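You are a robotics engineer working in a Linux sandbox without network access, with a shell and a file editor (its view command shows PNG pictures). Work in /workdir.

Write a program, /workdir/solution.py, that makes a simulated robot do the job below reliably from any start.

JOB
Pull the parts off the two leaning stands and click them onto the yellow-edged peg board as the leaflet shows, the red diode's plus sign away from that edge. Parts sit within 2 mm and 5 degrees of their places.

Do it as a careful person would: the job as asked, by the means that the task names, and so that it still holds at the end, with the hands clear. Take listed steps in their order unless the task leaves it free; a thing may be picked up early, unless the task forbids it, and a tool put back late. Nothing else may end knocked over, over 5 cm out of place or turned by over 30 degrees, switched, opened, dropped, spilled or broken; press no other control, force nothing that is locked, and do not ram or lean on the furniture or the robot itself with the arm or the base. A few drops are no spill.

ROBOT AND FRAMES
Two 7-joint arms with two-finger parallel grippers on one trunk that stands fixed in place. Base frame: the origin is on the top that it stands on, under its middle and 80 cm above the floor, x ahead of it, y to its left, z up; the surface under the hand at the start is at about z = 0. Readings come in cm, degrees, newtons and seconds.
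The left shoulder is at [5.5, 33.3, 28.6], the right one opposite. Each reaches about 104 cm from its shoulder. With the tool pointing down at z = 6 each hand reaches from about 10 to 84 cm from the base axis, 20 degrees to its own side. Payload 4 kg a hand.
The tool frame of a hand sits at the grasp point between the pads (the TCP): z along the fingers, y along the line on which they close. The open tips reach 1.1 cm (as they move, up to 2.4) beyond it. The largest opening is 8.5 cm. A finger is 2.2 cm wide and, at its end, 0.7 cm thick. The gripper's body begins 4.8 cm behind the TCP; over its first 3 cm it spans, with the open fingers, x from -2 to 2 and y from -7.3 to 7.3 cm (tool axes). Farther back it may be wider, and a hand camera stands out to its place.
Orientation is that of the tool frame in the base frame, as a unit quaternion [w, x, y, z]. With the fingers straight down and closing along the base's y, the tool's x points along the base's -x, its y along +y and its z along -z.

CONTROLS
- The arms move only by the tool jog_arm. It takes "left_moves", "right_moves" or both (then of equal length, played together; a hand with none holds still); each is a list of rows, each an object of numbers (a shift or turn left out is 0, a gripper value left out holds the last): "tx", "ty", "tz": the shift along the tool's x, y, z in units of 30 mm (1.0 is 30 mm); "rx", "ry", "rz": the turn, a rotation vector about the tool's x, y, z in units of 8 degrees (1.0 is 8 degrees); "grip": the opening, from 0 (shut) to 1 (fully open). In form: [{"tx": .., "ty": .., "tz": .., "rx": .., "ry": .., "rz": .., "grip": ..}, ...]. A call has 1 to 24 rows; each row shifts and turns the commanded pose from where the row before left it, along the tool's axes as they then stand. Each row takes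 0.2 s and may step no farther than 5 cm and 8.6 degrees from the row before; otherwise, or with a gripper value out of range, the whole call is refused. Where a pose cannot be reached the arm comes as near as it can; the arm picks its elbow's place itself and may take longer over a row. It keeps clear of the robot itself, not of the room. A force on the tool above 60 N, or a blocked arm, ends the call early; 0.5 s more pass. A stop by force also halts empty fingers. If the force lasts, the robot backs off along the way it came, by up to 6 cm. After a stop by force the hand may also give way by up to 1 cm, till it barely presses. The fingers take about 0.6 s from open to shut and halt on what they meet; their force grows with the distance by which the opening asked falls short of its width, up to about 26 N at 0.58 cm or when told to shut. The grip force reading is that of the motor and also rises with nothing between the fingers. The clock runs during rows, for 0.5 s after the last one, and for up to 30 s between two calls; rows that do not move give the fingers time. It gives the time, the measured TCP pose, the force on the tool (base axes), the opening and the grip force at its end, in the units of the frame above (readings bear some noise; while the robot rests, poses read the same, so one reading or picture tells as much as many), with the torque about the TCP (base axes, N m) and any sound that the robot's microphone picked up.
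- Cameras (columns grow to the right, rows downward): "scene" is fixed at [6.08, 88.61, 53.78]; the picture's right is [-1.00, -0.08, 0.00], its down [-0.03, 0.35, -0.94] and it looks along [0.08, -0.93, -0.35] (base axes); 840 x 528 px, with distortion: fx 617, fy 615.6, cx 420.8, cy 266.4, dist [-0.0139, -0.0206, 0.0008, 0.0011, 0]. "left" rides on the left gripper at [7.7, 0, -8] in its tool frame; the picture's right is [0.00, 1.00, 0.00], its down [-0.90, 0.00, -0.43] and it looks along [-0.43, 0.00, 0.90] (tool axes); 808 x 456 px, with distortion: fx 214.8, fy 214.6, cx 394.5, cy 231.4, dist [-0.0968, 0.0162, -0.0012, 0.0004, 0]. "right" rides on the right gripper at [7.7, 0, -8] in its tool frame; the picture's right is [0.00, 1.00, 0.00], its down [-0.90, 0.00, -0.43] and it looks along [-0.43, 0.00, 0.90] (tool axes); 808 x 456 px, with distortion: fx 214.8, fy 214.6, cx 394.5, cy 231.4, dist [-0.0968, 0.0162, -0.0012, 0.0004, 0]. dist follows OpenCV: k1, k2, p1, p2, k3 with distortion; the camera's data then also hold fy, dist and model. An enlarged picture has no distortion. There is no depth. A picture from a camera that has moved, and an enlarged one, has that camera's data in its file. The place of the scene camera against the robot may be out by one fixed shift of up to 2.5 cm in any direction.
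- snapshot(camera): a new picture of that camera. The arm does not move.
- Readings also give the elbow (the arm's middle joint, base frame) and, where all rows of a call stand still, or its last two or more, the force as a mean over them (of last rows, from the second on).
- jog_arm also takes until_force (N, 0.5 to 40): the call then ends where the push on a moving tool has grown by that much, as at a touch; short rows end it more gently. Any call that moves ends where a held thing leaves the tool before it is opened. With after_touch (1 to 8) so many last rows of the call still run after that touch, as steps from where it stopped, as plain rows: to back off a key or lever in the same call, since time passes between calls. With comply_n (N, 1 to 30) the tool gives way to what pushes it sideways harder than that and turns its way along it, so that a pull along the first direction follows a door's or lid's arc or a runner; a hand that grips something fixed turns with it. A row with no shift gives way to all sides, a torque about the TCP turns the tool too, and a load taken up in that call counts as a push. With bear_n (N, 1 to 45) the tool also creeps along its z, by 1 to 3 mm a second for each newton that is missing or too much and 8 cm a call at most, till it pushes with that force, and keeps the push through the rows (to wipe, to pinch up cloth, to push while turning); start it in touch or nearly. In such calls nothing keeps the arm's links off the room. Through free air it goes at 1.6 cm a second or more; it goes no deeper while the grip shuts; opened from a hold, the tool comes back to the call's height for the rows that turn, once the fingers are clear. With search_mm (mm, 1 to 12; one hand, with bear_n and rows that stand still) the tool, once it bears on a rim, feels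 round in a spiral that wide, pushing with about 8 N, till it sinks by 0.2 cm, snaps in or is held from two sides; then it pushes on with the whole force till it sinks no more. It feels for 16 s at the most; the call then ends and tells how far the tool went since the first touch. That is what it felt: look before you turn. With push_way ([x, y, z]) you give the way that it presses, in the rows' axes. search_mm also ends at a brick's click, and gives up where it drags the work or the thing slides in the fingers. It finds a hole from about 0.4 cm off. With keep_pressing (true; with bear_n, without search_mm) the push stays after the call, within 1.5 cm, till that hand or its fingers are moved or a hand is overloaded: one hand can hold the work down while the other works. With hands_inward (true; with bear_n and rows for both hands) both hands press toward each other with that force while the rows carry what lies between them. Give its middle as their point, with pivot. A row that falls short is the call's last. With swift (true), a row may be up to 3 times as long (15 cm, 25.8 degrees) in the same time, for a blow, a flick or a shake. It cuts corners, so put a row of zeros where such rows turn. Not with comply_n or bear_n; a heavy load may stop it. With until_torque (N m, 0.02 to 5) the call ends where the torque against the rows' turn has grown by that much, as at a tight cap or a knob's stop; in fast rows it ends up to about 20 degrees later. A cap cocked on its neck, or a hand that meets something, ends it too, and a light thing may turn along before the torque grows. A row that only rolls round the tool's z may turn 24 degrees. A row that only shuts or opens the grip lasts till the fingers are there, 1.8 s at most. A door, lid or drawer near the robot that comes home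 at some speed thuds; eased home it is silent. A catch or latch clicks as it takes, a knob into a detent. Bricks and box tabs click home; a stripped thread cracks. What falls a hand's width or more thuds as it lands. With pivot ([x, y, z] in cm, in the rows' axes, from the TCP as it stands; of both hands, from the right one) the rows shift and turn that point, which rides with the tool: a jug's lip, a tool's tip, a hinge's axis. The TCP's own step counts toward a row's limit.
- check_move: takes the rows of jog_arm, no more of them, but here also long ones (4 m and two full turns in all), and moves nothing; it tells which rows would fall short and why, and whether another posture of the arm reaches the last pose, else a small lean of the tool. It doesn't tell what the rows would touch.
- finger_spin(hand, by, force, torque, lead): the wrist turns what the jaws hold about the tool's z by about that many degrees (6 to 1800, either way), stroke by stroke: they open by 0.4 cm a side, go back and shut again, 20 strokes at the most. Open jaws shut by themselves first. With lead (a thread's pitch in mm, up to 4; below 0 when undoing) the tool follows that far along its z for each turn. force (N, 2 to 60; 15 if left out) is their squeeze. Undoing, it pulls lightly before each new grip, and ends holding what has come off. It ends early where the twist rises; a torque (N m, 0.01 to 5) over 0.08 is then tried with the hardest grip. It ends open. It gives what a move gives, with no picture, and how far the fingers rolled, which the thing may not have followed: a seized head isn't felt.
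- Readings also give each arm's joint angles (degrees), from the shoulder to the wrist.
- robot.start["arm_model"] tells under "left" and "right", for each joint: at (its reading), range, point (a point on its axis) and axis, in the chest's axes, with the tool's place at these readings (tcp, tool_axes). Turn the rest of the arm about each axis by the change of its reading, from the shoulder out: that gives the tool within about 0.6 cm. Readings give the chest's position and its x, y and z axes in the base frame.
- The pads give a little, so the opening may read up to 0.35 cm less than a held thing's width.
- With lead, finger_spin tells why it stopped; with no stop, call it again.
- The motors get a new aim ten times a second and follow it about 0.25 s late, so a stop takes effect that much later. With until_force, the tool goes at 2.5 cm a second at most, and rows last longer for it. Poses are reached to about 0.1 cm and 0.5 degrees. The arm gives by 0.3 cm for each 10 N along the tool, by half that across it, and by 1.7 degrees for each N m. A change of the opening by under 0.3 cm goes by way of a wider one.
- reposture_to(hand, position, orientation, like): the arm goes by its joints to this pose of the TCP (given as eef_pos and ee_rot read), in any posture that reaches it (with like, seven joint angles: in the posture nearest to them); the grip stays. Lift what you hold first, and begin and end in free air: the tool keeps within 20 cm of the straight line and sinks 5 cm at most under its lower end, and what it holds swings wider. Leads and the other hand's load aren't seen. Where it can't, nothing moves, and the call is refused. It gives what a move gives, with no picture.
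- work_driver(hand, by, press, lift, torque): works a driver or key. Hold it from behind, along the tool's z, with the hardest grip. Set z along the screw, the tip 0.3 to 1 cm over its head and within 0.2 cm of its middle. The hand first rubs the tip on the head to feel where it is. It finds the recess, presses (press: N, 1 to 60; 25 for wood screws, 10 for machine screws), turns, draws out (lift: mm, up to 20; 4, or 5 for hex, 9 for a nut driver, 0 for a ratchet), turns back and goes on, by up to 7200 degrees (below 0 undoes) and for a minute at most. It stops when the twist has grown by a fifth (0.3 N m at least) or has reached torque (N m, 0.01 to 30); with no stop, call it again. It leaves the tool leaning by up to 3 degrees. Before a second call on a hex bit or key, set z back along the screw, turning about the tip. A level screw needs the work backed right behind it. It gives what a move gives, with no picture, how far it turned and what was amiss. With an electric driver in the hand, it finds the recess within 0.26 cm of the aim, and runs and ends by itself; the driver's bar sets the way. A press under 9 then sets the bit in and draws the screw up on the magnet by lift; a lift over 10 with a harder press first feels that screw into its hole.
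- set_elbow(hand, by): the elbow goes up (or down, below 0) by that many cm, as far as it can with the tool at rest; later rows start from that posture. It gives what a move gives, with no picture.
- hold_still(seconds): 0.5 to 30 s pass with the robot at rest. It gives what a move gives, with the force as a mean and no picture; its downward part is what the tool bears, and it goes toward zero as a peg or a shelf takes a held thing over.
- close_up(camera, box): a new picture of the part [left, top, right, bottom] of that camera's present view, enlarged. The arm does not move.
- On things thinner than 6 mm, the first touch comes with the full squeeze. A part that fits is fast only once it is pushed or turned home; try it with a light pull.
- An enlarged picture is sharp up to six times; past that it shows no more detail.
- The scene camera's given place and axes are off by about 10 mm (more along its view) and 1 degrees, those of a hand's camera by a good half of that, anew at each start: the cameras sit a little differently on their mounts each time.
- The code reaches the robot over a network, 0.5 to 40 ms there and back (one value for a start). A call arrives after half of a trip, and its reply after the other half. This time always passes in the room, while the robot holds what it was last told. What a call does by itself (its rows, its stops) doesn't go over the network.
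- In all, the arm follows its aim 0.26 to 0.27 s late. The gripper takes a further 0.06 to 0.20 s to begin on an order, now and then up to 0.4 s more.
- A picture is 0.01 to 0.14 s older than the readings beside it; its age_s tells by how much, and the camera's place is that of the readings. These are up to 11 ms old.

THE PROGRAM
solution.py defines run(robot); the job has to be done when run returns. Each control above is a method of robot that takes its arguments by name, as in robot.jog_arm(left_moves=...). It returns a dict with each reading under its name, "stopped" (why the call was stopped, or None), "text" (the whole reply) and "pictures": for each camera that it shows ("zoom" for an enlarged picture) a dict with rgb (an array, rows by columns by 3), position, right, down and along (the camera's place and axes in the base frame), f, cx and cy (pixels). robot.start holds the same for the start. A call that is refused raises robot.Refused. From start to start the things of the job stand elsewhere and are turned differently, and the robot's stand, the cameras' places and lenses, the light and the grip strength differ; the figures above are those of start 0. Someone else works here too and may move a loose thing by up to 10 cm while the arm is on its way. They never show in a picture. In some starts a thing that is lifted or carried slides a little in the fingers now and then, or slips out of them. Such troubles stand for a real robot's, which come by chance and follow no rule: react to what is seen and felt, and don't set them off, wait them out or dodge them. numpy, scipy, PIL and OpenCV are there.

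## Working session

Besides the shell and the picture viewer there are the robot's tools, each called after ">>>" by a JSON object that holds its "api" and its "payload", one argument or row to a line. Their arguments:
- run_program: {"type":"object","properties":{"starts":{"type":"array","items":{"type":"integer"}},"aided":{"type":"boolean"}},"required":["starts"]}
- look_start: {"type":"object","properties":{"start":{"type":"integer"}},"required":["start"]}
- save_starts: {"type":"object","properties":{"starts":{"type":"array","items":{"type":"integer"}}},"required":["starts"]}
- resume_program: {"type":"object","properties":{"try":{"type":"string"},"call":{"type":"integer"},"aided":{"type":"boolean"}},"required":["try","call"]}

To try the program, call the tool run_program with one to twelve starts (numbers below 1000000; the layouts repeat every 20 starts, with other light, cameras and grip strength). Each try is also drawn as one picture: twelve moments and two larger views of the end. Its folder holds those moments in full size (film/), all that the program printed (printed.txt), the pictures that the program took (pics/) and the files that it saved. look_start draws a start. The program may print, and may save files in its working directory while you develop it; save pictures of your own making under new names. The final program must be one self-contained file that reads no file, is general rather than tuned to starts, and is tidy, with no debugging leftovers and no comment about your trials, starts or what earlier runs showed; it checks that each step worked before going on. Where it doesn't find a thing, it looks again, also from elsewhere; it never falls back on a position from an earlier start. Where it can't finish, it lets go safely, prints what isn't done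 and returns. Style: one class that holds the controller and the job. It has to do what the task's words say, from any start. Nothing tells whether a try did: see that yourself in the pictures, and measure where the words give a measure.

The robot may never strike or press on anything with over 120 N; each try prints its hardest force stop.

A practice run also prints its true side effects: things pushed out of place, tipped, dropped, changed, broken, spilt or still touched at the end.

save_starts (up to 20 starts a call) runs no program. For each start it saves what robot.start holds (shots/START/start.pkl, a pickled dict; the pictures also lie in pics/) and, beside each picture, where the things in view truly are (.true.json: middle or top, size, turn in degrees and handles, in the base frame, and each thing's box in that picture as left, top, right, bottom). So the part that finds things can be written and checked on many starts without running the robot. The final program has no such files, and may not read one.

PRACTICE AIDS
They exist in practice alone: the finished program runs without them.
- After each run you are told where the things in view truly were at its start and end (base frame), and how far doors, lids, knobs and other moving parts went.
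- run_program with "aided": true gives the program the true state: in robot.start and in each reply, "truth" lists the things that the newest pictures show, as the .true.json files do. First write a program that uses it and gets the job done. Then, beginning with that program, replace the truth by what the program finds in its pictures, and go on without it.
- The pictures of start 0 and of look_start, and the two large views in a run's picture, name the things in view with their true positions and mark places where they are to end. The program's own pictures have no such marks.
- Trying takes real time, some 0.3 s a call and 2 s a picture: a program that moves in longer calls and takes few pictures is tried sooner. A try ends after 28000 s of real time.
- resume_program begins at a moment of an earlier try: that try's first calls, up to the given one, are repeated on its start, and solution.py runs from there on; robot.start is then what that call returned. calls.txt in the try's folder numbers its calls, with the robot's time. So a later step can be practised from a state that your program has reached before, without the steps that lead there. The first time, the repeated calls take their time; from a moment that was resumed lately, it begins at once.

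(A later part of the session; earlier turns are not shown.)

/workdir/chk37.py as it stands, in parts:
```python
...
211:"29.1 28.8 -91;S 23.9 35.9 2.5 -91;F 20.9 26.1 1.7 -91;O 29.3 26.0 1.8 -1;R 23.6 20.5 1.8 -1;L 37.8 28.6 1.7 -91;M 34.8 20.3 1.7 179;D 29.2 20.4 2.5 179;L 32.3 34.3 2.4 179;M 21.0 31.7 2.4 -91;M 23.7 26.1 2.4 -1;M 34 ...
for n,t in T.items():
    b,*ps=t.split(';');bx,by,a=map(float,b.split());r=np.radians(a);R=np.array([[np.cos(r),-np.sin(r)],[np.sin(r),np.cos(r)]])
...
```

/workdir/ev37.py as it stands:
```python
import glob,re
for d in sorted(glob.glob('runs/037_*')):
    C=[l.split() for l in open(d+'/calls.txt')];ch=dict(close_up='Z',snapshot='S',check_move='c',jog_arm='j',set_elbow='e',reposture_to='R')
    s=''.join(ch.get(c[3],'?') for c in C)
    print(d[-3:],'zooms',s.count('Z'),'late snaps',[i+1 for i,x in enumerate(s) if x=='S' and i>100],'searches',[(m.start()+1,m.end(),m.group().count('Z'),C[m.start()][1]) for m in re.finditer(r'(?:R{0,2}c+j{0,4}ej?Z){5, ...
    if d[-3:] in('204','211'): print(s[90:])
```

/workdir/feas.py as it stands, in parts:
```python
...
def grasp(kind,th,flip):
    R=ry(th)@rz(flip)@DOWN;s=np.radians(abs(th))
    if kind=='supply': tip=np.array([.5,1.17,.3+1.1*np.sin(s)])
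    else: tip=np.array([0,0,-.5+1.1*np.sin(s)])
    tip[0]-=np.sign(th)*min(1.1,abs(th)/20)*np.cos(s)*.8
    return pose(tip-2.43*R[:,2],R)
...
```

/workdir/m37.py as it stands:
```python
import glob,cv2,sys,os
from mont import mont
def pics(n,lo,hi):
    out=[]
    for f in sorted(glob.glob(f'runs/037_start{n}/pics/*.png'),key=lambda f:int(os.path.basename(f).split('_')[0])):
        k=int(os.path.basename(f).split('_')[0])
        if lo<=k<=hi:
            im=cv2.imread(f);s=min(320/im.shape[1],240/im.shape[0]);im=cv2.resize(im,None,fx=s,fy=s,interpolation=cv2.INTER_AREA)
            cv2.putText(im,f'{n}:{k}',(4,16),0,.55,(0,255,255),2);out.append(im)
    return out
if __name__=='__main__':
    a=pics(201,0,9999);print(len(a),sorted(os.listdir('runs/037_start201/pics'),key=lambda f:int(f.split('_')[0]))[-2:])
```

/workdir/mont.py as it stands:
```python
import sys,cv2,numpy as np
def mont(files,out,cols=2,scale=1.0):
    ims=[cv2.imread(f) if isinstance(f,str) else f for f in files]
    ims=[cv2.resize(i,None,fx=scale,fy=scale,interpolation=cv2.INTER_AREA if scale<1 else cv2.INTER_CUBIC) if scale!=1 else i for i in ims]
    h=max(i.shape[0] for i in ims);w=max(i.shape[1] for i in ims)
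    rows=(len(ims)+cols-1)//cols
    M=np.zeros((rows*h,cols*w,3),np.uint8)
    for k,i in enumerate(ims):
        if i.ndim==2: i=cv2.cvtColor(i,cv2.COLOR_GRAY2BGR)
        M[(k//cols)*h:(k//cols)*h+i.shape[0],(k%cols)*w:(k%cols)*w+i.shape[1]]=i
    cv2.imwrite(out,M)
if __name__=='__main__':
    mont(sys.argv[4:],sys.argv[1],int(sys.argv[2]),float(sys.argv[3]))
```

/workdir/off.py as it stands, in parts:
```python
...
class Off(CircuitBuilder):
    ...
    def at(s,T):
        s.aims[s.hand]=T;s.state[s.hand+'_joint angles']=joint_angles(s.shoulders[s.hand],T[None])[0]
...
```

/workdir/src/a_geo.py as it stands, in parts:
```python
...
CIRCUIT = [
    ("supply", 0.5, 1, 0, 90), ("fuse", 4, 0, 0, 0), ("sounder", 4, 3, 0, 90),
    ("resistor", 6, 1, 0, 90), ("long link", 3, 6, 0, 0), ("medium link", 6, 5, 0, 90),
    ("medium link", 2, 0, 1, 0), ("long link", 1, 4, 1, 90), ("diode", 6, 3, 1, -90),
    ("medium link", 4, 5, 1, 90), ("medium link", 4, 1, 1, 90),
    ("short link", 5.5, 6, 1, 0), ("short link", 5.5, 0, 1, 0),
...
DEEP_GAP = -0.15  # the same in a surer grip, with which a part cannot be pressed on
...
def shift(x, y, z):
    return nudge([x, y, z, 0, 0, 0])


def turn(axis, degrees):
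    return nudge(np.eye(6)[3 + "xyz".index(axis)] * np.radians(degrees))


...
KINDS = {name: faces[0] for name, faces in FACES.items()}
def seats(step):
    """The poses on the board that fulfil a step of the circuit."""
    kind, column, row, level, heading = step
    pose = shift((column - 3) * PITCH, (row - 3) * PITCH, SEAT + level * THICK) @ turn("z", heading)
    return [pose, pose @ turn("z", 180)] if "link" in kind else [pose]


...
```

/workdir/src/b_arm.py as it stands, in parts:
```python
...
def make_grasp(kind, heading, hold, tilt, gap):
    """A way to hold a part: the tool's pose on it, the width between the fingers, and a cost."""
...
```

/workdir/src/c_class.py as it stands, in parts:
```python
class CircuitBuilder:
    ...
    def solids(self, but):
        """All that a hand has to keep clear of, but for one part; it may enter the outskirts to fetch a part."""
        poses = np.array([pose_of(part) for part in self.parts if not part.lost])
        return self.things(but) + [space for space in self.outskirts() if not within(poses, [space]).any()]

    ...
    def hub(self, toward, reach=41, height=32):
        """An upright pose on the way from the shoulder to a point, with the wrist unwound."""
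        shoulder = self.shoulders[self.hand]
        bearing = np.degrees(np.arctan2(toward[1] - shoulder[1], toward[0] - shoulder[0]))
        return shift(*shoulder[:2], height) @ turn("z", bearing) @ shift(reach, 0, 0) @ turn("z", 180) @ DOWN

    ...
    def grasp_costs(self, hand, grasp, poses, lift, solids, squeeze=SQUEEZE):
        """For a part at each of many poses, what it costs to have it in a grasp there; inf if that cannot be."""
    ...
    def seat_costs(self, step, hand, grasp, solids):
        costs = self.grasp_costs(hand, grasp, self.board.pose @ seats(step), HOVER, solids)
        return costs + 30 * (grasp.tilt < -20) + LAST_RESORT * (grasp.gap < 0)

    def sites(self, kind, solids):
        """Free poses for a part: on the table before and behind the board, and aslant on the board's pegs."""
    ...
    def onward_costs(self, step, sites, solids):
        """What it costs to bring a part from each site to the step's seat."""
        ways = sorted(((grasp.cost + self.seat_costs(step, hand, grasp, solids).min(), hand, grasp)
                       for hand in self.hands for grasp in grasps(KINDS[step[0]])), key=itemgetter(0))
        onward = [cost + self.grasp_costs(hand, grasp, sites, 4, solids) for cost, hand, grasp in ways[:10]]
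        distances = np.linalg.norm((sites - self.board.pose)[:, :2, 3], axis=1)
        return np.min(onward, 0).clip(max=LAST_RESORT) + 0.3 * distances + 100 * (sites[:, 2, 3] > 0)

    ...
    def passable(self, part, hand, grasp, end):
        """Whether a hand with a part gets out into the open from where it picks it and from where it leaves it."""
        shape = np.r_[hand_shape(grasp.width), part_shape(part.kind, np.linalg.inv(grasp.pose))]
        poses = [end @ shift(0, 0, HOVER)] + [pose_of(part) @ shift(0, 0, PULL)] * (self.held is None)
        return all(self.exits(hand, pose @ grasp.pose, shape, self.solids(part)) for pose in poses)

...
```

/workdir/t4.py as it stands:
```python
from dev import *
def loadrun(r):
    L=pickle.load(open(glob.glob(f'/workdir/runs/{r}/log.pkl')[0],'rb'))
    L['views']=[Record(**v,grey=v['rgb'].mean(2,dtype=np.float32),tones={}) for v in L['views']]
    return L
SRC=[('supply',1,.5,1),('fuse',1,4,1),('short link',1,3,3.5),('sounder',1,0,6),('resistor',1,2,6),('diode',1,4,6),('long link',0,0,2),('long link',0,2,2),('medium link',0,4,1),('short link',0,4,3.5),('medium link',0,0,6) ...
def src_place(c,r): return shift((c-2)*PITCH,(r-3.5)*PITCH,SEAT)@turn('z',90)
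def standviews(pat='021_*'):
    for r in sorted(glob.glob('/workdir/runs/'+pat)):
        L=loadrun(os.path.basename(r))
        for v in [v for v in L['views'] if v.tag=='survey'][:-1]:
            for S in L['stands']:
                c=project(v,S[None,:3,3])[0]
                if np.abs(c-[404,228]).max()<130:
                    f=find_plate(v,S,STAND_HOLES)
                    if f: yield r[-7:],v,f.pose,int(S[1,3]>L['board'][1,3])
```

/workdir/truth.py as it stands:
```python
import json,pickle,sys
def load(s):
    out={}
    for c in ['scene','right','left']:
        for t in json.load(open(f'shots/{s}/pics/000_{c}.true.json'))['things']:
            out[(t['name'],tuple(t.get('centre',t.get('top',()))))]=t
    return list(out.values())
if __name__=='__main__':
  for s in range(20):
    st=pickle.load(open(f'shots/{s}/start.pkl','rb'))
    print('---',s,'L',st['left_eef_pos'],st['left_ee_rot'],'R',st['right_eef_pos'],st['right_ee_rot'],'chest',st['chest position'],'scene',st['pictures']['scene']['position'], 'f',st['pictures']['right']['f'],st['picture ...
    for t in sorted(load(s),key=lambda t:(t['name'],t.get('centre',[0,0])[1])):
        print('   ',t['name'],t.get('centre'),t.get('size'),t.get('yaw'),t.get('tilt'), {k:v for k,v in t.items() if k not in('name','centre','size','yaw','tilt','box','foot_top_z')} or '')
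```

```bash
cd /workdir; python - <<'E'
from m37 import *
def around(n,k,b,a):
    P=pics(n,0,k-1)[-b:]+pics(n,k,9999)[:a];return P
mont(around(201,369,2,6)+around(203,310,2,6),'v/ev1.png',4)
mont(around(210,185,2,6)+around(211,135,1,7),'v/ev2.png',4)
E
```

```text
(no output)
```

View /workdir/v/ev1.png

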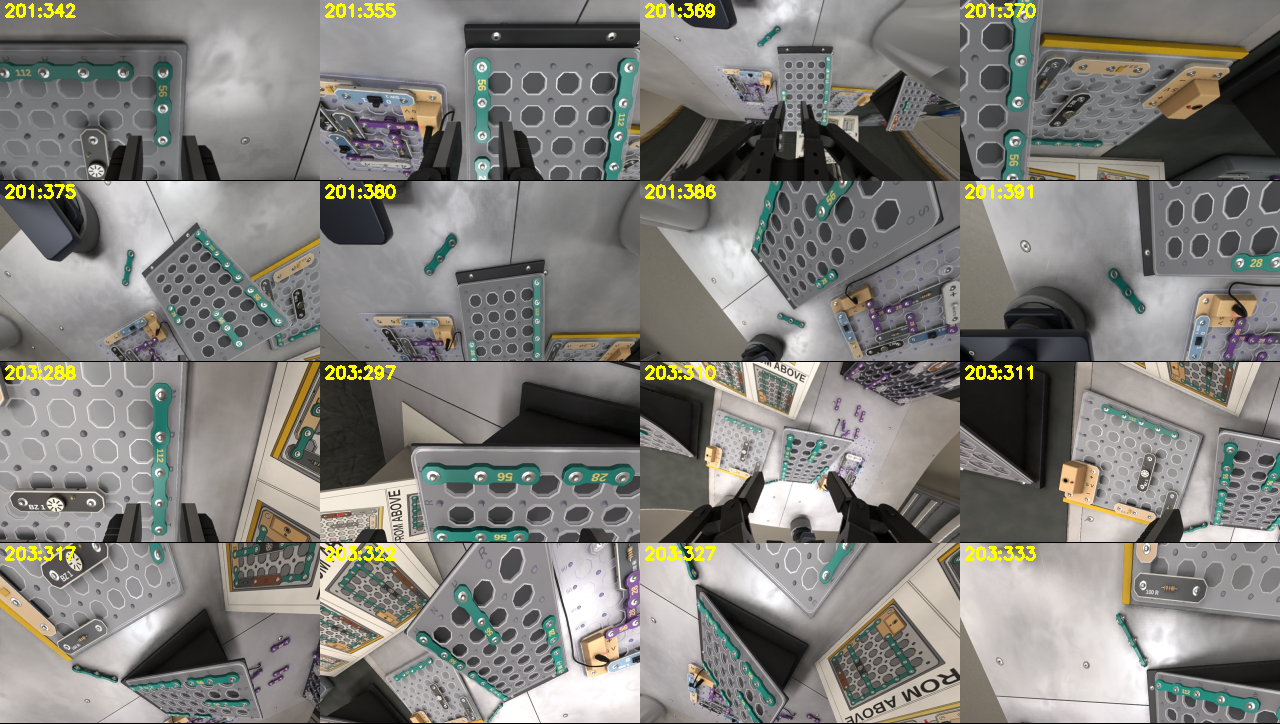

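View /workdir/v/ev2.png

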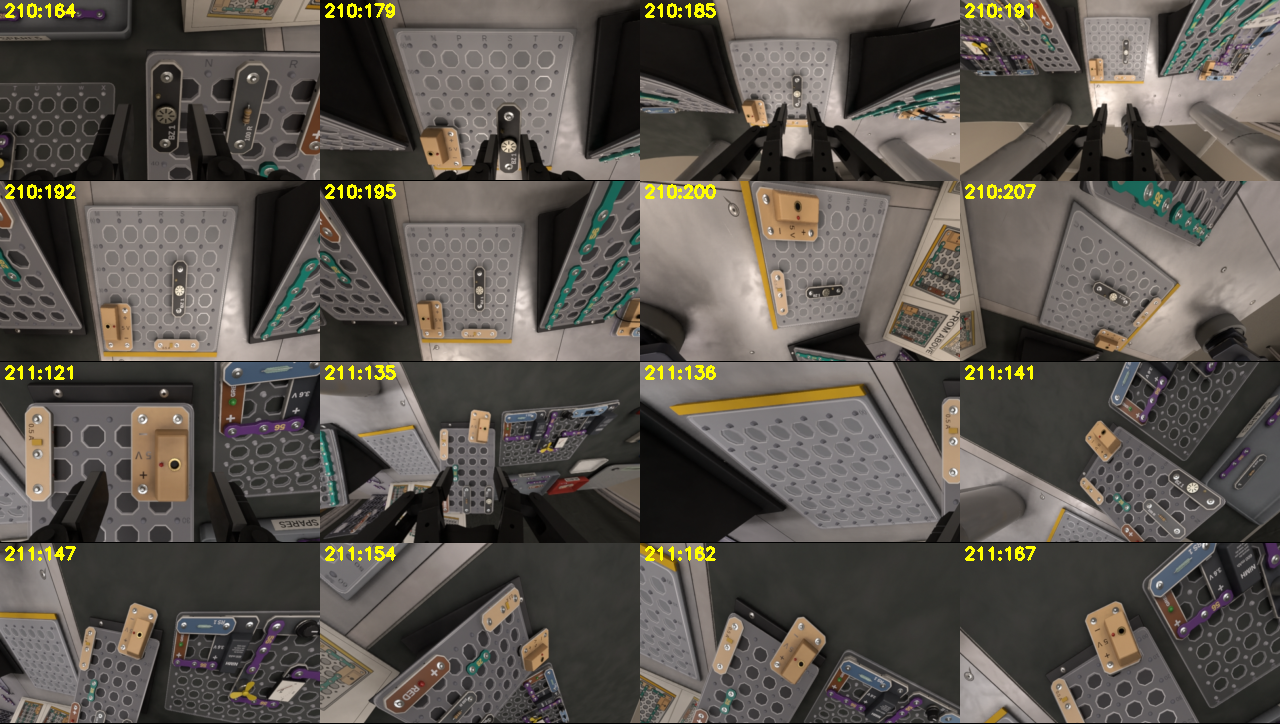

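>>> {"api": "run_program", "payload": {
  "starts": [212,213,214,215,216,217,218,219],
  "aided": false
}}

```text
start 212: the program ran to its end; ended at 819 s after 536 calls; force stops 0; side effects: none; picture: runs/038_start212/film.png
truly, at the start (base frame, cm): yellow-edged peg board middle [35.8, 9.4, 0.8], turned -92.0 degrees; supply block middle [16.3, 33.3, 5.4], turned -89.0 degrees; fuse card middle [16.9, 23.5, 4.8], turned 1.0 degrees; sounder card middle [27.7, 34.9, 13.5], turned 1.0 degrees; resistor card middle [27.8, 29.3, 13.5], turned 1.0 degrees; long link middle [23.5, -10.4, 6.5], turned 8.0 degrees; medium link middle [32.3, -9.1, 13.4], turned 8.0 degrees; diode card middle [27.9, 23.7, 13.5], turned 1.0 degrees; long link middle [24.3, -15.9, 6.5], turned 8.0 degrees; medium link middle [33.1, -14.7, 13.4], turned 8.0 degrees; medium link middle [22.9, -21.8, 4.8], turned 8.0 degrees; medium link middle [33.8, -20.2, 13.4], turned 8.0 degrees; short link middle [22.4, 26.4, 9.1], turned 1.0 degrees; short link middle [28.4, -21.0, 9.1], turned 8.0 degrees; link stand middle [28.0, -15.4, 7.8], turned -82.0 degrees; leaflet middle [61.1, 5.3, 13.3], turned -83.0 degrees
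truly, at the end (base frame, cm): yellow-edged peg board middle [35.8, 9.4, 0.8], turned -91.0 degrees; supply block middle [30.7, 16.6, 2.5], turned -92.0 degrees; fuse card middle [27.7, 6.8, 1.7], turned -92.0 degrees; sounder card middle [36.1, 6.6, 1.8], turned -1.0 degrees; resistor card middle [30.3, 1.2, 1.8], turned -1.0 degrees; long link middle [44.5, 9.2, 1.7], turned 89.0 degrees; medium link middle [41.5, 0.9, 1.7], turned 179.0 degrees; diode card middle [35.9, 1.0, 2.5], turned 178.0 degrees; long link middle [39.1, 15.0, 2.4], turned 179.0 degrees; medium link middle [27.8, 12.4, 2.4], turned 89.0 degrees; medium link middle [30.5, 6.8, 2.4], turned -1.0 degrees; medium link middle [41.7, 6.5, 2.4], turned 179.0 degrees; short link middle [27.6, 2.6, 2.4], turned 89.0 degrees; short link middle [44.4, 2.2, 2.4], turned 89.0 degrees; battery block middle [27.9, 63.2, 1.6], turned -90.0 degrees; fan switch module middle [25.1, 59.0, 1.6], turned -90.0 degrees
truly, parts that move: fan switch slides from 0 (shut) to 6 (open) mm: 0 at the start, 0 to 0 on the way, 0 at the end

start 213: the program ran to its end; ended at 836 s after 586 calls; force stops 0; side effects: none; picture: runs/038_start213/film.png
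truly, at the start (base frame, cm): yellow-edged peg board middle [31.2, 8.0, 0.8], turned -84.0 degrees; supply block middle [28.8, 33.3, 5.4], turned -93.0 degrees; fuse card middle [28.9, 23.4, 4.8], turned -3.0 degrees; sounder card middle [40.4, 34.2, 13.5], turned -3.0 degrees; resistor card middle [40.1, 28.6, 13.5], turned -3.0 degrees; long link middle [34.0, -7.3, 6.5], turned -2.0 degrees; medium link middle [42.8, -7.5, 13.4], turned -2.0 degrees; diode card middle [39.9, 23.0, 13.5], turned -3.0 degrees; long link middle [33.8, -12.8, 6.5], turned -2.0 degrees; medium link middle [42.6, -13.1, 13.4], turned -2.0 degrees; medium link middle [31.5, -18.4, 4.8], turned -2.0 degrees; medium link middle [42.5, -18.7, 13.4], turned -2.0 degrees; short link middle [34.5, 26.0, 9.1], turned -3.0 degrees; short link middle [37.0, -18.5, 9.1], turned -2.0 degrees; link stand middle [37.5, -13.0, 7.8], turned -92.0 degrees; module stand middle [35.0, 28.8, 7.8], turned -93.0 degrees
truly, at the end (base frame, cm): yellow-edged peg board middle [31.1, 7.9, 0.8], turned -84.0 degrees; supply block middle [25.2, 14.3, 2.5], turned -85.0 degrees; fuse card middle [23.4, 4.3, 1.7], turned -84.0 degrees; sounder card middle [31.7, 5.1, 1.8], turned 5.0 degrees; resistor card middle [26.7, -1.0, 1.8], turned 6.0 degrees; long link middle [39.8, 8.7, 1.7], turned -84.0 degrees; medium link middle [37.8, 0.1, 1.7], turned 5.0 degrees; diode card middle [32.3, -0.5, 2.5], turned -174.0 degrees; long link middle [33.7, 13.7, 2.4], turned -174.0 degrees; medium link middle [22.8, 9.8, 2.4], turned -84.0 degrees; medium link middle [37.3, 5.7, 2.4], turned -174.0 degrees; medium link middle [26.1, 4.6, 2.4], turned -174.0 degrees; short link middle [23.8, 0.1, 2.4], turned -84.0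 degrees; short link middle [40.5, 1.7, 2.4], turned -85.0 degrees; fan switch middle [25.1, 59.3, 2.4], slid to 0.0 (shut 0.0, open 0.6); battery block middle [27.9, 63.2, 1.6], turned -90.0 degrees
truly, parts that move: fan switch slides from 0 (shut) to 6 (open) mm: 0 at the start, 0 to 0 on the way, 0 at the end

start 214: the program ran to its end; ended at 1189 s after 782 calls; force stops 0; side effects: none; picture: runs/038_start214/film.png
truly, at the start (base frame, cm): yellow-edged peg board middle [30.9, 30.8, 0.8], turned -90.0 degrees; supply block middle [21.2, 56.3, 5.4], turned -90.0 degrees; fuse card middle [21.6, 46.5, 4.8], turned 0.0 degrees; sounder card middle [32.7, 57.6, 13.5], turned 0.0 degrees; resistor card middle [32.6, 52.0, 13.5], turned 0.0 degrees; long link middle [26.9, 16.9, 6.5], turned -6.0 degrees; medium link middle [35.6, 16.0, 13.4], turned -6.0 degrees; diode card middle [32.6, 46.4, 13.5], turned 0.0 degrees; long link middle [26.3, 11.4, 6.5], turned -6.0 degrees; medium link middle [35.0, 10.4, 13.4], turned -6.0 degrees; medium link middle [23.5, 6.0, 4.8], turned -6.0 degrees; medium link middle [34.5, 4.9, 13.4], turned -6.0 degrees; short link middle [27.1, 49.2, 9.1], turned 0.0 degrees; short link middle [29.0, 5.4, 9.1], turned -6.0 degrees; link stand middle [29.9, 11.0, 7.8], turned -96.0 degrees; red diode module middle [59.3, -11.4, 15.3], turned 180.0 degrees
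truly, at the end (base frame, cm): yellow-edged peg board middle [30.7, 30.7, 0.8], turned -91.0 degrees; supply block middle [25.6, 37.8, 2.5], turned -91.0 degrees; fuse card middle [22.6, 28.0, 1.7], turned -91.0 degrees; sounder card middle [31.0, 27.9, 1.8], turned -1.0 degrees; resistor card middle [25.3, 22.4, 1.8], turned -1.0 degrees; long link middle [33.9, 36.2, 2.4], turned 179.0 degrees; medium link middle [22.7, 33.6, 2.4], turned -91.0 degrees; diode card middle [30.9, 22.3, 2.5], turned 179.0 degrees; long link middle [39.4, 30.5, 1.7], turned -91.0 degrees; medium link middle [36.5, 22.2, 1.7], turned -1.0 degrees; medium link middle [36.6, 27.8, 2.4], turned 179.0 degrees; medium link middle [26.1, 28.7, 1.8], turned -92.0 degrees; short link middle [27.1, 49.2, 9.1], turned 0.0 degrees; short link middle [29.0, 5.4, 9.1], turned -6.0 degrees; fan middle [28.5, 75.6, 4.0], turned to -0.0 degrees (shut 0.0, open 360.0); three-stud link middle [25.7, 67.2, 1.6], turned -90.0 degrees
truly, parts that move: fan turns from 0 (shut) to 360 (open) degrees: -0 at the start, -0 to -0 on the way, -0 at the end
Stopped: the medium link could not be put on (no medium link can be brought to its seat). Not on the board: medium link, short link, short link.

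start 215: the program ran to its end; ended at 852 s after 534 calls; force stops 0; side effects: none; picture: runs/038_start215/film.png
truly, at the start (base frame, cm): yellow-edged peg board middle [22.5, 31.3, 0.8], turned -90.0 degrees; supply block middle [19.6, 55.7, 5.4], turned -95.0 degrees; fuse card middle [19.2, 45.9, 4.8], turned -5.0 degrees; sounder card middle [31.2, 56.1, 13.5], turned -5.0 degrees; resistor card middle [30.7, 50.5, 13.5], turned -5.0 degrees; long link middle [26.1, 15.1, 6.5], turned 8.0 degrees; medium link middle [34.8, 16.3, 13.4], turned 8.0 degrees; diode card middle [30.2, 44.9, 13.5], turned -5.0 degrees; long link middle [26.9, 9.5, 6.5], turned 8.0 degrees; medium link middle [35.6, 10.7, 13.4], turned 8.0 degrees; medium link middle [25.5, 3.7, 4.8], turned 8.0 degrees; medium link middle [36.4, 5.2, 13.4], turned 8.0 degrees; short link middle [25.0, 48.2, 9.1], turned -5.0 degrees; short link middle [30.9, 4.4, 9.1], turned 8.0 degrees; red diode module middle [54.3, -11.4, 15.3], turned 180.0 degrees; link stand middle [30.5, 10.0, 7.8], turned -82.0 degrees
truly, at the end (base frame, cm): yellow-edged peg board middle [22.5, 31.2, 0.8], turned -90.0 degrees; supply block middle [17.2, 38.2, 2.5], turned -90.0 degrees; fuse card middle [14.4, 28.4, 1.7], turned -90.0 degrees; sounder card middle [22.8, 28.4, 1.8], turned 0.0 degrees; resistor card middle [17.3, 22.8, 1.8], turned 0.0 degrees; long link middle [31.2, 31.2, 1.7], turned -90.0 degrees; medium link middle [28.5, 22.8, 1.7], turned 0.0 degrees; diode card middle [22.9, 22.8, 2.5], turned 180.0 degrees; long link middle [25.6, 36.8, 2.4], turned -180.0 degrees; medium link middle [28.4, 28.4, 2.4], turned -180.0 degrees; medium link middle [14.4, 34.0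, 2.4], turned -90.0 degrees; medium link middle [17.2, 28.4, 2.4], turned -180.0 degrees; short link middle [14.5, 24.2, 2.4], turned -89.0 degrees; short link middle [31.3, 24.2, 2.4], turned -90.0 degrees; fan middle [23.5, 75.6, 4.0], turned to -0.0 degrees (shut 0.0, open 360.0); three-stud link middle [20.7, 67.2, 1.6], turned -90.0 degrees
truly, parts that move: slide switch slides from 0 (shut) to 6 (open) mm: 0 at the start, 0 to 0 on the way, 0 at the end; fan turns from 0 (shut) to 360 (open) degrees: -0 at the start, -0 to -0 on the way, -0 at the end

start 216: the program ran to its end; ended at 769 s after 539 calls; force stops 0; side effects: none; picture: runs/038_start216/film.png
truly, at the start (base frame, cm): yellow-edged peg board middle [34.7, 7.4, 0.8], turned -92.0 degrees; supply block middle [21.8, 33.3, 5.4], turned -94.0 degrees; fuse card middle [21.7, 23.5, 4.8], turned -4.0 degrees; sounder card middle [33.4, 34.0, 13.5], turned -4.0 degrees; resistor card middle [33.0, 28.4, 13.5], turned -4.0 degrees; long link middle [34.0, -8.2, 6.5], turned 0.0 degrees; medium link middle [42.8, -8.2, 13.4], turned 0.0 degrees; diode card middle [32.7, 22.8, 13.5], turned -4.0 degrees; long link middle [34.0, -13.8, 6.5], turned 0.0 degrees; medium link middle [42.8, -13.8, 13.4], turned 0.0 degrees; medium link middle [31.8, -19.4, 4.8], turned 0.0 degrees; medium link middle [42.8, -19.4, 13.4], turned 0.0 degrees; short link middle [27.4, 25.9, 9.1], turned -4.0 degrees; short link middle [37.3, -19.4, 9.1], turned 0.0 degrees; link stand middle [37.7, -13.8, 7.8], turned -90.0 degrees; three-stud link middle [52.5, 43.0, 0.9], turned -93.0 degrees
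truly, at the end (base frame, cm): yellow-edged peg board middle [34.7, 7.4, 0.8], turned -92.0 degrees; supply block middle [29.7, 14.6, 2.5], turned -92.0 degrees; fuse card middle [26.5, 4.9, 1.7], turned -92.0 degrees; sounder card middle [34.9, 4.6, 1.8], turned -2.0 degrees; resistor card middle [29.1, -0.8, 1.8], turned -2.0 degrees; long link middle [38.0, 12.9, 2.4], turned 178.0 degrees; medium link middle [40.5, 4.4, 2.4], turned 178.0 degrees; diode card middle [34.7, -1.0, 2.5], turned 178.0 degrees; long link middle [43.4, 7.1, 1.7], turned 88.0 degrees; medium link middle [29.3, 4.8, 2.4], turned 178.0 degrees; medium link middle [26.7, 10.5, 2.4], turned 88.0 degrees; medium link middle [40.3, -1.2, 1.7], turned -2.0 degrees; short link middle [26.4, 0.7, 2.4], turned 88.0 degrees; short link middle [43.1, 0.1, 2.4], turned -92.0 degrees; battery block middle [27.9, 63.2, 1.6], turned -90.0 degrees; fan switch module middle [25.1, 59.0, 1.6], turned -90.0 degrees
truly, parts that move: fan switch slides from 0 (shut) to 6 (open) mm: 0 at the start, 0 to 0 on the way, 0 at the end

start 217: the program ran to its end; ended at 804 s after 560 calls; force stops 0; side effects: none; picture: runs/038_start217/film.png
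truly, at the start (base frame, cm): yellow-edged peg board middle [30.5, 5.0, 0.8], turned -92.0 degrees; supply block middle [20.0, 29.8, 5.4], turned -84.0 degrees; fuse card middle [21.5, 20.1, 4.8], turned 6.0 degrees; sounder card middle [31.3, 32.4, 13.5], turned 6.0 degrees; resistor card middle [31.9, 26.8, 13.5], turned 6.0 degrees; long link middle [32.5, -10.2, 6.5], turned 3.0 degrees; medium link middle [41.3, -9.7, 13.4], turned 3.0 degrees; diode card middle [32.5, 21.2, 13.5], turned 6.0 degrees; long link middle [32.8, -15.8, 6.5], turned 3.0 degrees; medium link middle [41.6, -15.3, 13.4], turned 3.0 degrees; medium link middle [30.9, -21.5, 4.8], turned 3.0 degrees; medium link middle [41.9, -20.9, 13.4], turned 3.0 degrees; short link middle [26.7, 23.4, 9.1], turned 6.0 degrees; short link middle [36.4, -21.2, 9.1], turned 3.0 degrees; link stand middle [36.5, -15.6, 7.8], turned -87.0 degrees; module stand middle [26.8, 26.3, 7.8], turned -84.0 degrees
truly, at the end (base frame, cm): yellow-edged peg board middle [30.6, 4.9, 0.8], turned -92.0 degrees; supply block middle [25.6, 12.1, 2.5], turned -92.0 degrees; fuse card middle [22.4, 2.4, 1.7], turned -92.0 degrees; sounder card middle [30.8, 2.1, 1.8], turned -2.0 degrees; resistor card middle [25.0, -3.3, 1.8], turned -2.0 degrees; long link middle [33.9, 10.4, 2.4], turned 178.0 degrees; medium link middle [22.6, 8.0, 2.4], turned 88.0 degrees; diode card middle [30.6, -3.5, 2.5], turned 178.0 degrees; long link middle [39.3, 4.6, 1.7], turned 88.0 degrees; medium link middle [36.4, 1.9, 2.4], turned 178.0 degrees; medium link middle [25.2, 2.3, 2.4], turned 178.0 degrees; medium link middle [36.2, -3.7, 1.7], turned -2.0 degrees; short link middle [22.3, -1.8, 2.4], turned -92.0 degrees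; short link middle [39.1, -2.4, 2.4], turned -93.0 degrees; battery block middle [27.9, 63.2, 1.6], turned -90.0 degrees; fan switch module middle [25.1, 59.0, 1.6], turned -90.0 degrees
truly, parts that move: fan switch slides from 0 (shut) to 6 (open) mm: 0 at the start, 0 to 0 on the way, 0 at the end

start 218: the program ran to its end; ended at 793 s after 545 calls; force stops 0; side effects: none; picture: runs/038_start218/film.png
truly, at the start (base frame, cm): yellow-edged peg board middle [32.1, 5.4, 0.8], turned -93.0 degrees; supply block middle [24.4, 31.8, 5.4], turned -97.0 degrees; fuse card middle [23.7, 22.1, 4.8], turned -7.0 degrees; sounder card middle [35.9, 31.9, 13.5], turned -7.0 degrees; resistor card middle [35.2, 26.3, 13.5], turned -7.0 degrees; long link middle [27.4, -9.5, 6.5], turned 5.0 degrees; medium link middle [36.2, -8.8, 13.4], turned 5.0 degrees; diode card middle [34.6, 20.7, 13.5], turned -7.0 degrees; long link middle [27.8, -15.1, 6.5], turned 5.0 degrees; medium link middle [36.6, -14.3, 13.4], turned 5.0 degrees; medium link middle [26.1, -20.8, 4.8], turned 5.0 degrees; medium link middle [37.1, -19.9, 13.4], turned 5.0 degrees; short link middle [29.5, 24.2, 9.1], turned -7.0 degrees; short link middle [31.6, -20.4, 9.1], turned 5.0 degrees; link stand middle [31.5, -14.8, 7.8], turned -85.0 degrees; three-stud link middle [52.5, 43.0, 0.9], turned -93.0 degrees
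truly, at the end (base frame, cm): yellow-edged peg board middle [32.2, 5.5, 0.8], turned -93.0 degrees; supply block middle [27.3, 12.8, 2.5], turned -93.0 degrees; fuse card middle [23.9, 3.1, 1.7], turned -93.0 degrees; sounder card middle [32.3, 2.7, 1.8], turned -3.0 degrees; resistor card middle [26.4, -2.6, 1.8], turned -3.0 degrees; long link middle [35.6, 10.9, 2.4], turned 177.0 degrees; medium link middle [24.2, 8.7, 2.4], turned 87.0 degrees; diode card middle [32.0, -2.9, 2.5], turned 177.0 degrees; long link middle [40.9, 5.0, 1.7], turned 87.0 degrees; medium link middle [37.9, 2.4, 2.4], turned 177.0 degrees; medium link middle [26.7, 3.0, 2.4], turned 177.0 degrees; medium link middle [37.6, -3.2, 1.7], turned -3.0 degrees; short link middle [23.7, -1.1, 2.4], turned -93.0 degrees; short link middle [40.5, -1.9, 2.4], turned 86.0 degrees; battery block middle [27.9, 63.2, 1.6], turned -90.0 degrees; fan switch module middle [25.1, 59.0, 1.6], turned -90.0 degrees
truly, parts that move: fan switch slides from 0 (shut) to 6 (open) mm: 0 at the start, 0 to 0 on the way, 0 at the end

start 219: the program ran to its end; ended at 783 s after 519 calls; force stops 0; side effects: none; picture: runs/038_start219/film.png
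truly, at the start (base frame, cm): yellow-edged peg board middle [32.5, 6.3, 0.8], turned -90.0 degrees; supply block middle [26.1, 30.4, 5.4], turned -90.0 degrees; fuse card middle [26.6, 20.6, 4.8], turned 0.0 degrees; sounder card middle [37.6, 31.7, 13.5], turned 0.0 degrees; resistor card middle [37.6, 26.1, 13.5], turned 0.0 degrees; long link middle [18.3, -7.7, 6.5], turned -1.0 degrees; medium link middle [27.1, -7.8, 13.4], turned -1.0 degrees; diode card middle [37.6, 20.5, 13.5], turned 0.0 degrees; long link middle [18.2, -13.3, 6.5], turned -1.0 degrees; medium link middle [27.1, -13.4, 13.4], turned -1.0 degrees; medium link middle [16.0, -18.9, 4.8], turned -1.0 degrees; medium link middle [27.0, -19.0, 13.4], turned -1.0 degrees; short link middle [32.1, 23.4, 9.1], turned 0.0 degrees; short link middle [21.5, -19.0, 9.1], turned -1.0 degrees; module stand middle [32.5, 26.2, 7.8], turned -90.0 degrees; three-stud link middle [30.7, 42.2, 1.6], turned -90.0 degrees
truly, at the end (base frame, cm): yellow-edged peg board middle [32.5, 6.4, 0.8], turned -89.0 degrees; supply block middle [27.2, 13.3, 2.5], turned -89.0 degrees; fuse card middle [24.5, 3.5, 1.7], turned -89.0 degrees; sounder card middle [32.9, 3.6, 1.8], turned 0.0 degrees; resistor card middle [27.3, -2.1, 1.8], turned 1.0 degrees; long link middle [41.2, 6.5, 1.7], turned -89.0 degrees; medium link middle [38.5, -2.0, 1.7], turned -179.0 degrees; diode card middle [32.9, -2.0, 2.5], turned -179.0 degrees; long link middle [35.6, 12.0, 2.4], turned -180.0 degrees; medium link middle [38.5, 3.6, 2.4], turned -180.0 degrees; medium link middle [24.4, 9.1, 2.4], turned 90.0 degrees; medium link middle [27.3, 3.5, 2.4], turned -180.0 degrees; short link middle [24.5, -0.7, 2.4], turned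 -89.0 degrees; short link middle [41.3, -0.5, 2.4], turned 90.0 degrees; battery block middle [27.9, 63.2, 1.6], turned -90.0 degrees; fan switch module middle [25.1, 59.0, 1.6], turned -90.0 degrees
```

```bash
cd /workdir; python - <<'E'
s=open('chk37.py').read()
i=s.index('T={');j=s.index('for n,t in T.items()')
T='''T={
212:"35.8 9.4 -91.4;S 30.7 16.6 2.5 -92;F 27.7 6.8 1.7 -92;O 36.1 6.6 1.8 -1;R 30.3 1.2 1.8 -1;L 44.5 9.2 1.7 89;M 41.5 0.9 1.7 179;D 35.9 1.0 2.5 178;L 39.1 15.0 2.4 179;M 27.8 12.4 2.4 89;M 30.5 6.8 2.4 -1;M 41.7 6.5 2.4 179;H 27.6 2.6 2.4 89;H 44.4 2.2 2.4 89",
213:"31.1 7.9 -84;S 25.2 14.3 2.5 -85;F 23.4 4.3 1.7 -84;O 31.7 5.1 1.8 5;R 26.7 -1.0 1.8 6;L 39.8 8.7 1.7 -84;M 37.8 0.1 1.7 5;D 32.3 -0.5 2.5 -174;L 33.7 13.7 2.4 -174;M 22.8 9.8 2.4 -84;M 37.3 5.7 2.4 -174;M 26.1 4.6 2.4 -174;H 23.8 0.1 2.4 -84;H 40.5 1.7 2.4 -85",
215:"22.5 31.2 -90;S 17.2 38.2 2.5 -90;F 14.4 28.4 1.7 -90;O 22.8 28.4 1.8 0;R 17.3 22.8 1.8 0;L 31.2 31.2 1.7 -90;M 28.5 22.8 1.7 0;D 22.9 22.8 2.5 180;L 25.6 36.8 2.4 -180;M 28.4 28.4 2.4 -180;M 14.4 34.0 2.4 -90;M 17.2 28.4 2.4 -180;H 14.5 24.2 2.4 -89;H 31.3 24.2 2.4 -90",
216:"34.7 7.4 -92;S 29.7 14.6 2.5 -92;F 26.5 4.9 1.7 -92;O 34.9 4.6 1.8 -2;R 29.1 -0.8 1.8 -2;L 38.0 12.9 2.4 178;M 40.5 4.4 2.4 178;D 34.7 -1.0 2.5 178;L 43.4 7.1 1.7 88;M 29.3 4.8 2.4 178;M 26.7 10.5 2.4 88;M 40.3 -1.2 1.7 -2;H 26.4 0.7 2.4 88;H 43.1 0.1 2.4 -92",
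217:"30.6 4.9 -92;S 25.6 12.1 2.5 -92;F 22.4 2.4 1.7 -92;O 30.8 2.1 1.8 -2;R 25.0 -3.3 1.8 -2;L 33.9 10.4 2.4 178;M 22.6 8.0 2.4 88;D 30.6 -3.5 2.5 178;L 39.3 4.6 1.7 88;M 36.4 1.9 2.4 178;M 25.2 2.3 2.4 178;M 36.2 -3.7 1.7 -2;H 22.3 -1.8 2.4 -92;H 39.1 -2.4 2.4 -93",
218:"32.2 5.5 -93;S 27.3 12.8 2.5 -93;F 23.9 3.1 1.7 -93;O 32.3 2.7 1.8 -3;R 26.4 -2.6 1.8 -3;L 35.6 10.9 2.4 177;M 24.2 8.7 2.4 87;D 32.0 -2.9 2.5 177;L 40.9 5.0 1.7 87;M 37.9 2.4 2.4 177;M 26.7 3.0 2.4 177;M 37.6 -3.2 1.7 -3;H 23.7 -1.1 2.4 -93;H 40.5 -1.9 2.4 86",
219:"32.5 6.4 -89;S 27.2 13.3 2.5 -89;F 24.5 3.5 1.7 -89;O 32.9 3.6 1.8 0;R 27.3 -2.1 1.8 1;L 41.2 6.5 1.7 -89;M 38.5 -2.0 1.7 -179;D 32.9 -2.0 2.5 -179;L 35.6 12.0 2.4 -180;M 38.5 3.6 2.4 -180;M 24.4 9.1 2.4 90;M 27.3 3.5 2.4 -180;H 24.5 -0.7 2.4 -89;H 41.3 -0.5 2.4 90"}
'''.replace('-91.4','-91')
open('chk38.py','w').write(s[:i]+T+s[j:])
E
python chk38.py; rm -rf __pycache__; sed -i 's/037_/038_/' ev37.py m37.py; sed -i "s/in('204','211')/in('214',)/; s/print(s\[90:\])/print(s[480:])/" ev37.py; python ev37.py; ls runs/038_start214/pics | grep -v zoom | grep png | tail -5 | tr '\n' ' '; python - <<'E'
from m37 import *
P=pics(214,0,9999);print(len(P));mont(P[-48:-24],'v/e214a.png',6,0.8);mont(P[-24:],'v/e214b.png',6,0.8)
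E
```

```text
212 13 parts; worst mm 1.3, deg 1, height mm 0.7
213 13 parts; worst mm 1.5, deg 1, height mm 0.7
215 13 parts; worst mm 1.0, deg 1, height mm 0.7
216 13 parts; worst mm 0.6, deg 0, height mm 0.7
217 13 parts; worst mm 0.6, deg 1, height mm 0.7
218 13 parts; worst mm 0.7, deg 1, height mm 0.7
219 13 parts; worst mm 1.2, deg 1, height mm 0.7
212 zooms 71 late snaps [] searches []
213 zooms 74 late snaps [518] searches [(520, 555, 7, '744.9')]
214 zooms 92 late snaps [421, 426, 608, 682, 689, 693, 696, 700, 703, 707, 710, 714, 717, 721, 724, 728, 731, 735, 738, 742, 745, 749, 752, 756, 759, 763, 766, 770, 773] searches [(428, 456, 6, '656.8'), (610, 640, 6, '966.3')]
cjZjjjjjjjcjZjcjjejZcjjjjjcjjejZcjjjjcjjejRRjcjejZcjjjjjcjjejZcjZjjjjjcjZjcjjejZcjjjjjcjjjejZcjZjjjjjjcjZjcjjjejZcjjjjjjjcjjjcjSZcjejZcjejZcjjejZcjejZcjejZcjejZjcjejZcjjjjjjjjcjjejZcjejZjcjZcjjjjjjjRcjSZZcjejSZcjScjSZcjScjSZcjScjSZcjScjSZcjScjSZcjScjSZcjScjSZcjScjSZcjScjSZcjScjSZcjScjSZcjScjSZjjjjjjjR
215 zooms 63 late snaps [] searches []
216 zooms 65 late snaps [157, 174] searches []
217 zooms 71 late snaps [343, 347] searches [(352, 375, 5, '466.9')]
218 zooms 65 late snaps [] searches []
219 zooms 70 late snaps [] searches []
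815_left.png 819_left.png 822_left.png 826_left.png 829_left.png 138
```

View /workdir/v/e214a.png

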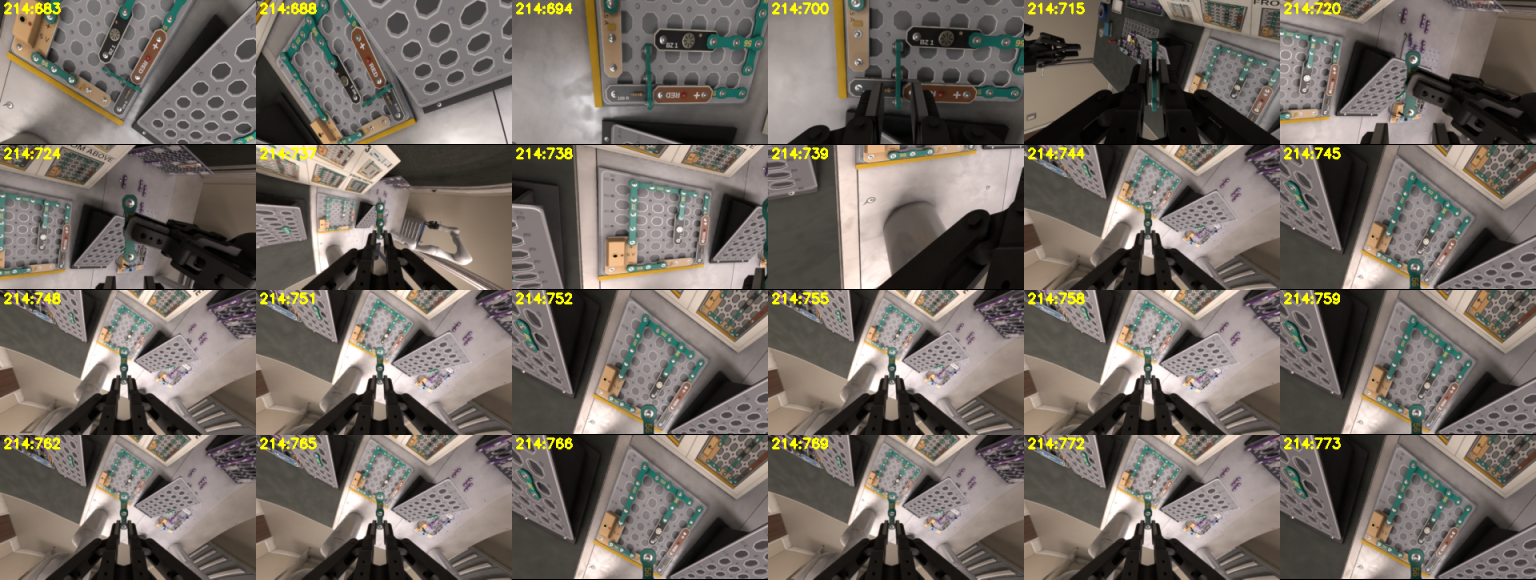

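View /workdir/v/e214b.png

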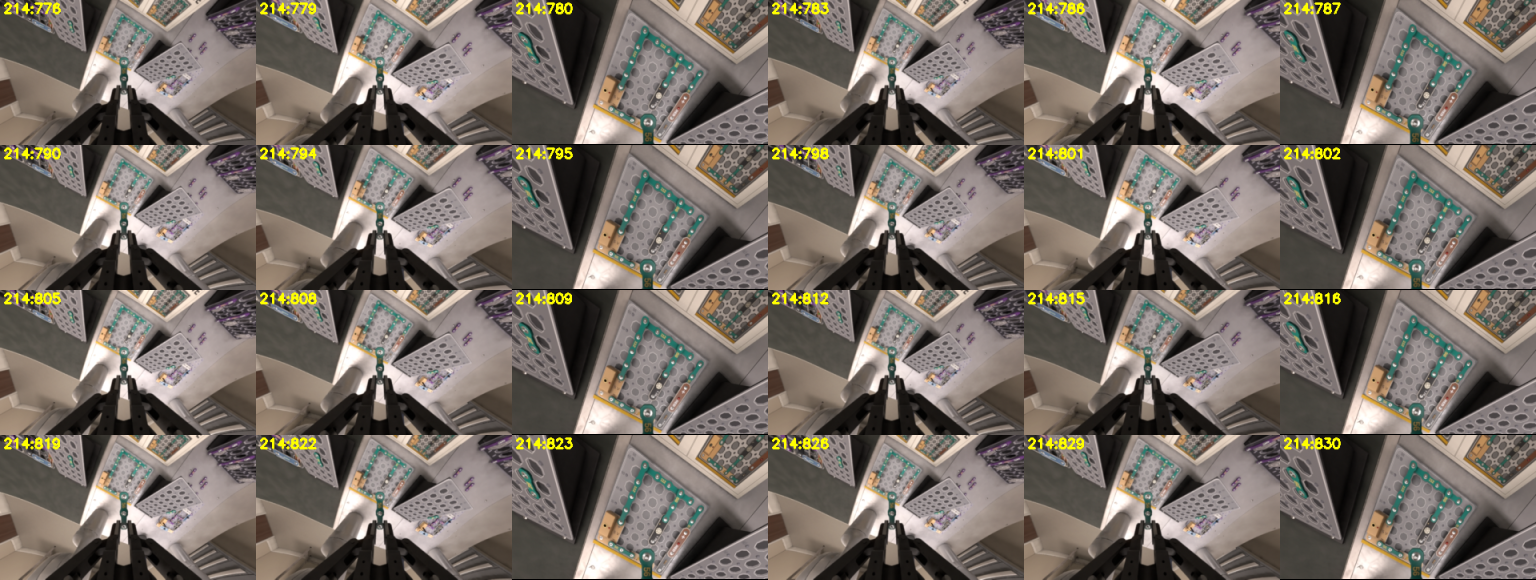

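```bash
cd /workdir; cat > t40.py <<'E'
from off import *
def setup(n,k,heading,hold,hand='left'):
    o=Off(n)
    if n==14 and 0: o.board.pose=shift(30.7+.3,30.7,1.08)@turn('z',-91)
    for step in CIRCUIT[:k]:
        p=[p for p in o.parts if p.name==step[0] and not p.fast][0];p.plate,p.place,p.fast=o.board,seats(step)[0],True
    step=CIRCUIT[k];p=[p for p in o.parts if p.name==step[0] and not p.fast][0]
    p.plate,p.place=o.table,shift(39,30,34)
    o.hand=hand;o.held=p;o.grasp=make_grasp(KINDS[p.name],heading,hold,0,DEEP_GAP);o.grip=np.linalg.inv(o.grasp.pose);o.openings[hand]=0
    o.at(o.hub((30,30)));return o,step
if __name__=='__main__':
  for lx in (None,50,47):
   for heading,hold in product((0,180),(2.7,)):
    o,step=setup(14,10,heading,hold)
    if lx: o.leaflet[0,3]=lx
    so=o.solids(o.held);sites=o.sites(o.held.kind,so);gc=o.grasp_costs(o.hand,o.grasp,sites,4,so);on=o.onward_costs(step,sites,so)
    c=gc+on
    print(o.leaflet[:2,3],heading,hold,'sites',len(sites),'finite',np.isfinite(gc).sum(),[(sites[i][:3,3].round(1).tolist(),round(c[i]),o.passable(o.held,o.hand,o.grasp,sites[i])) for i in c.argsort()[:4]],o.seat_costs(step,o.hand,o.grasp,so))
E
timeout 200 python t40.py; for f in runs/03[2-6]_start{14,34,54,74,94,114,134}/log.txt; do [ -f $f ] && grep -H LEAFLET $f; done
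```

```text
runs/036_start134/log.txt:[43 76 l] LEAFLET [ 44.78  30.85   0.   -87.     0.    62.  ]Traceback (most recent call last):
  File "/workdir/t40.py", line 18, in <module>
    print(o.leaflet[:2,3],heading,hold,'sites',len(sites),'finite',np.isfinite(gc).sum(),[(sites[i][:3,3].round(1).tolist(),round(c[i]),o.passable(o.held,o.hand,o.grasp,sites[i])) for i in c.argsort()[:4]],o.seat_costs(step,o.hand,o.grasp,so))
                                                                                                                            ~~~~~^^^^^^
OverflowError: cannot convert float infinity to integer
```

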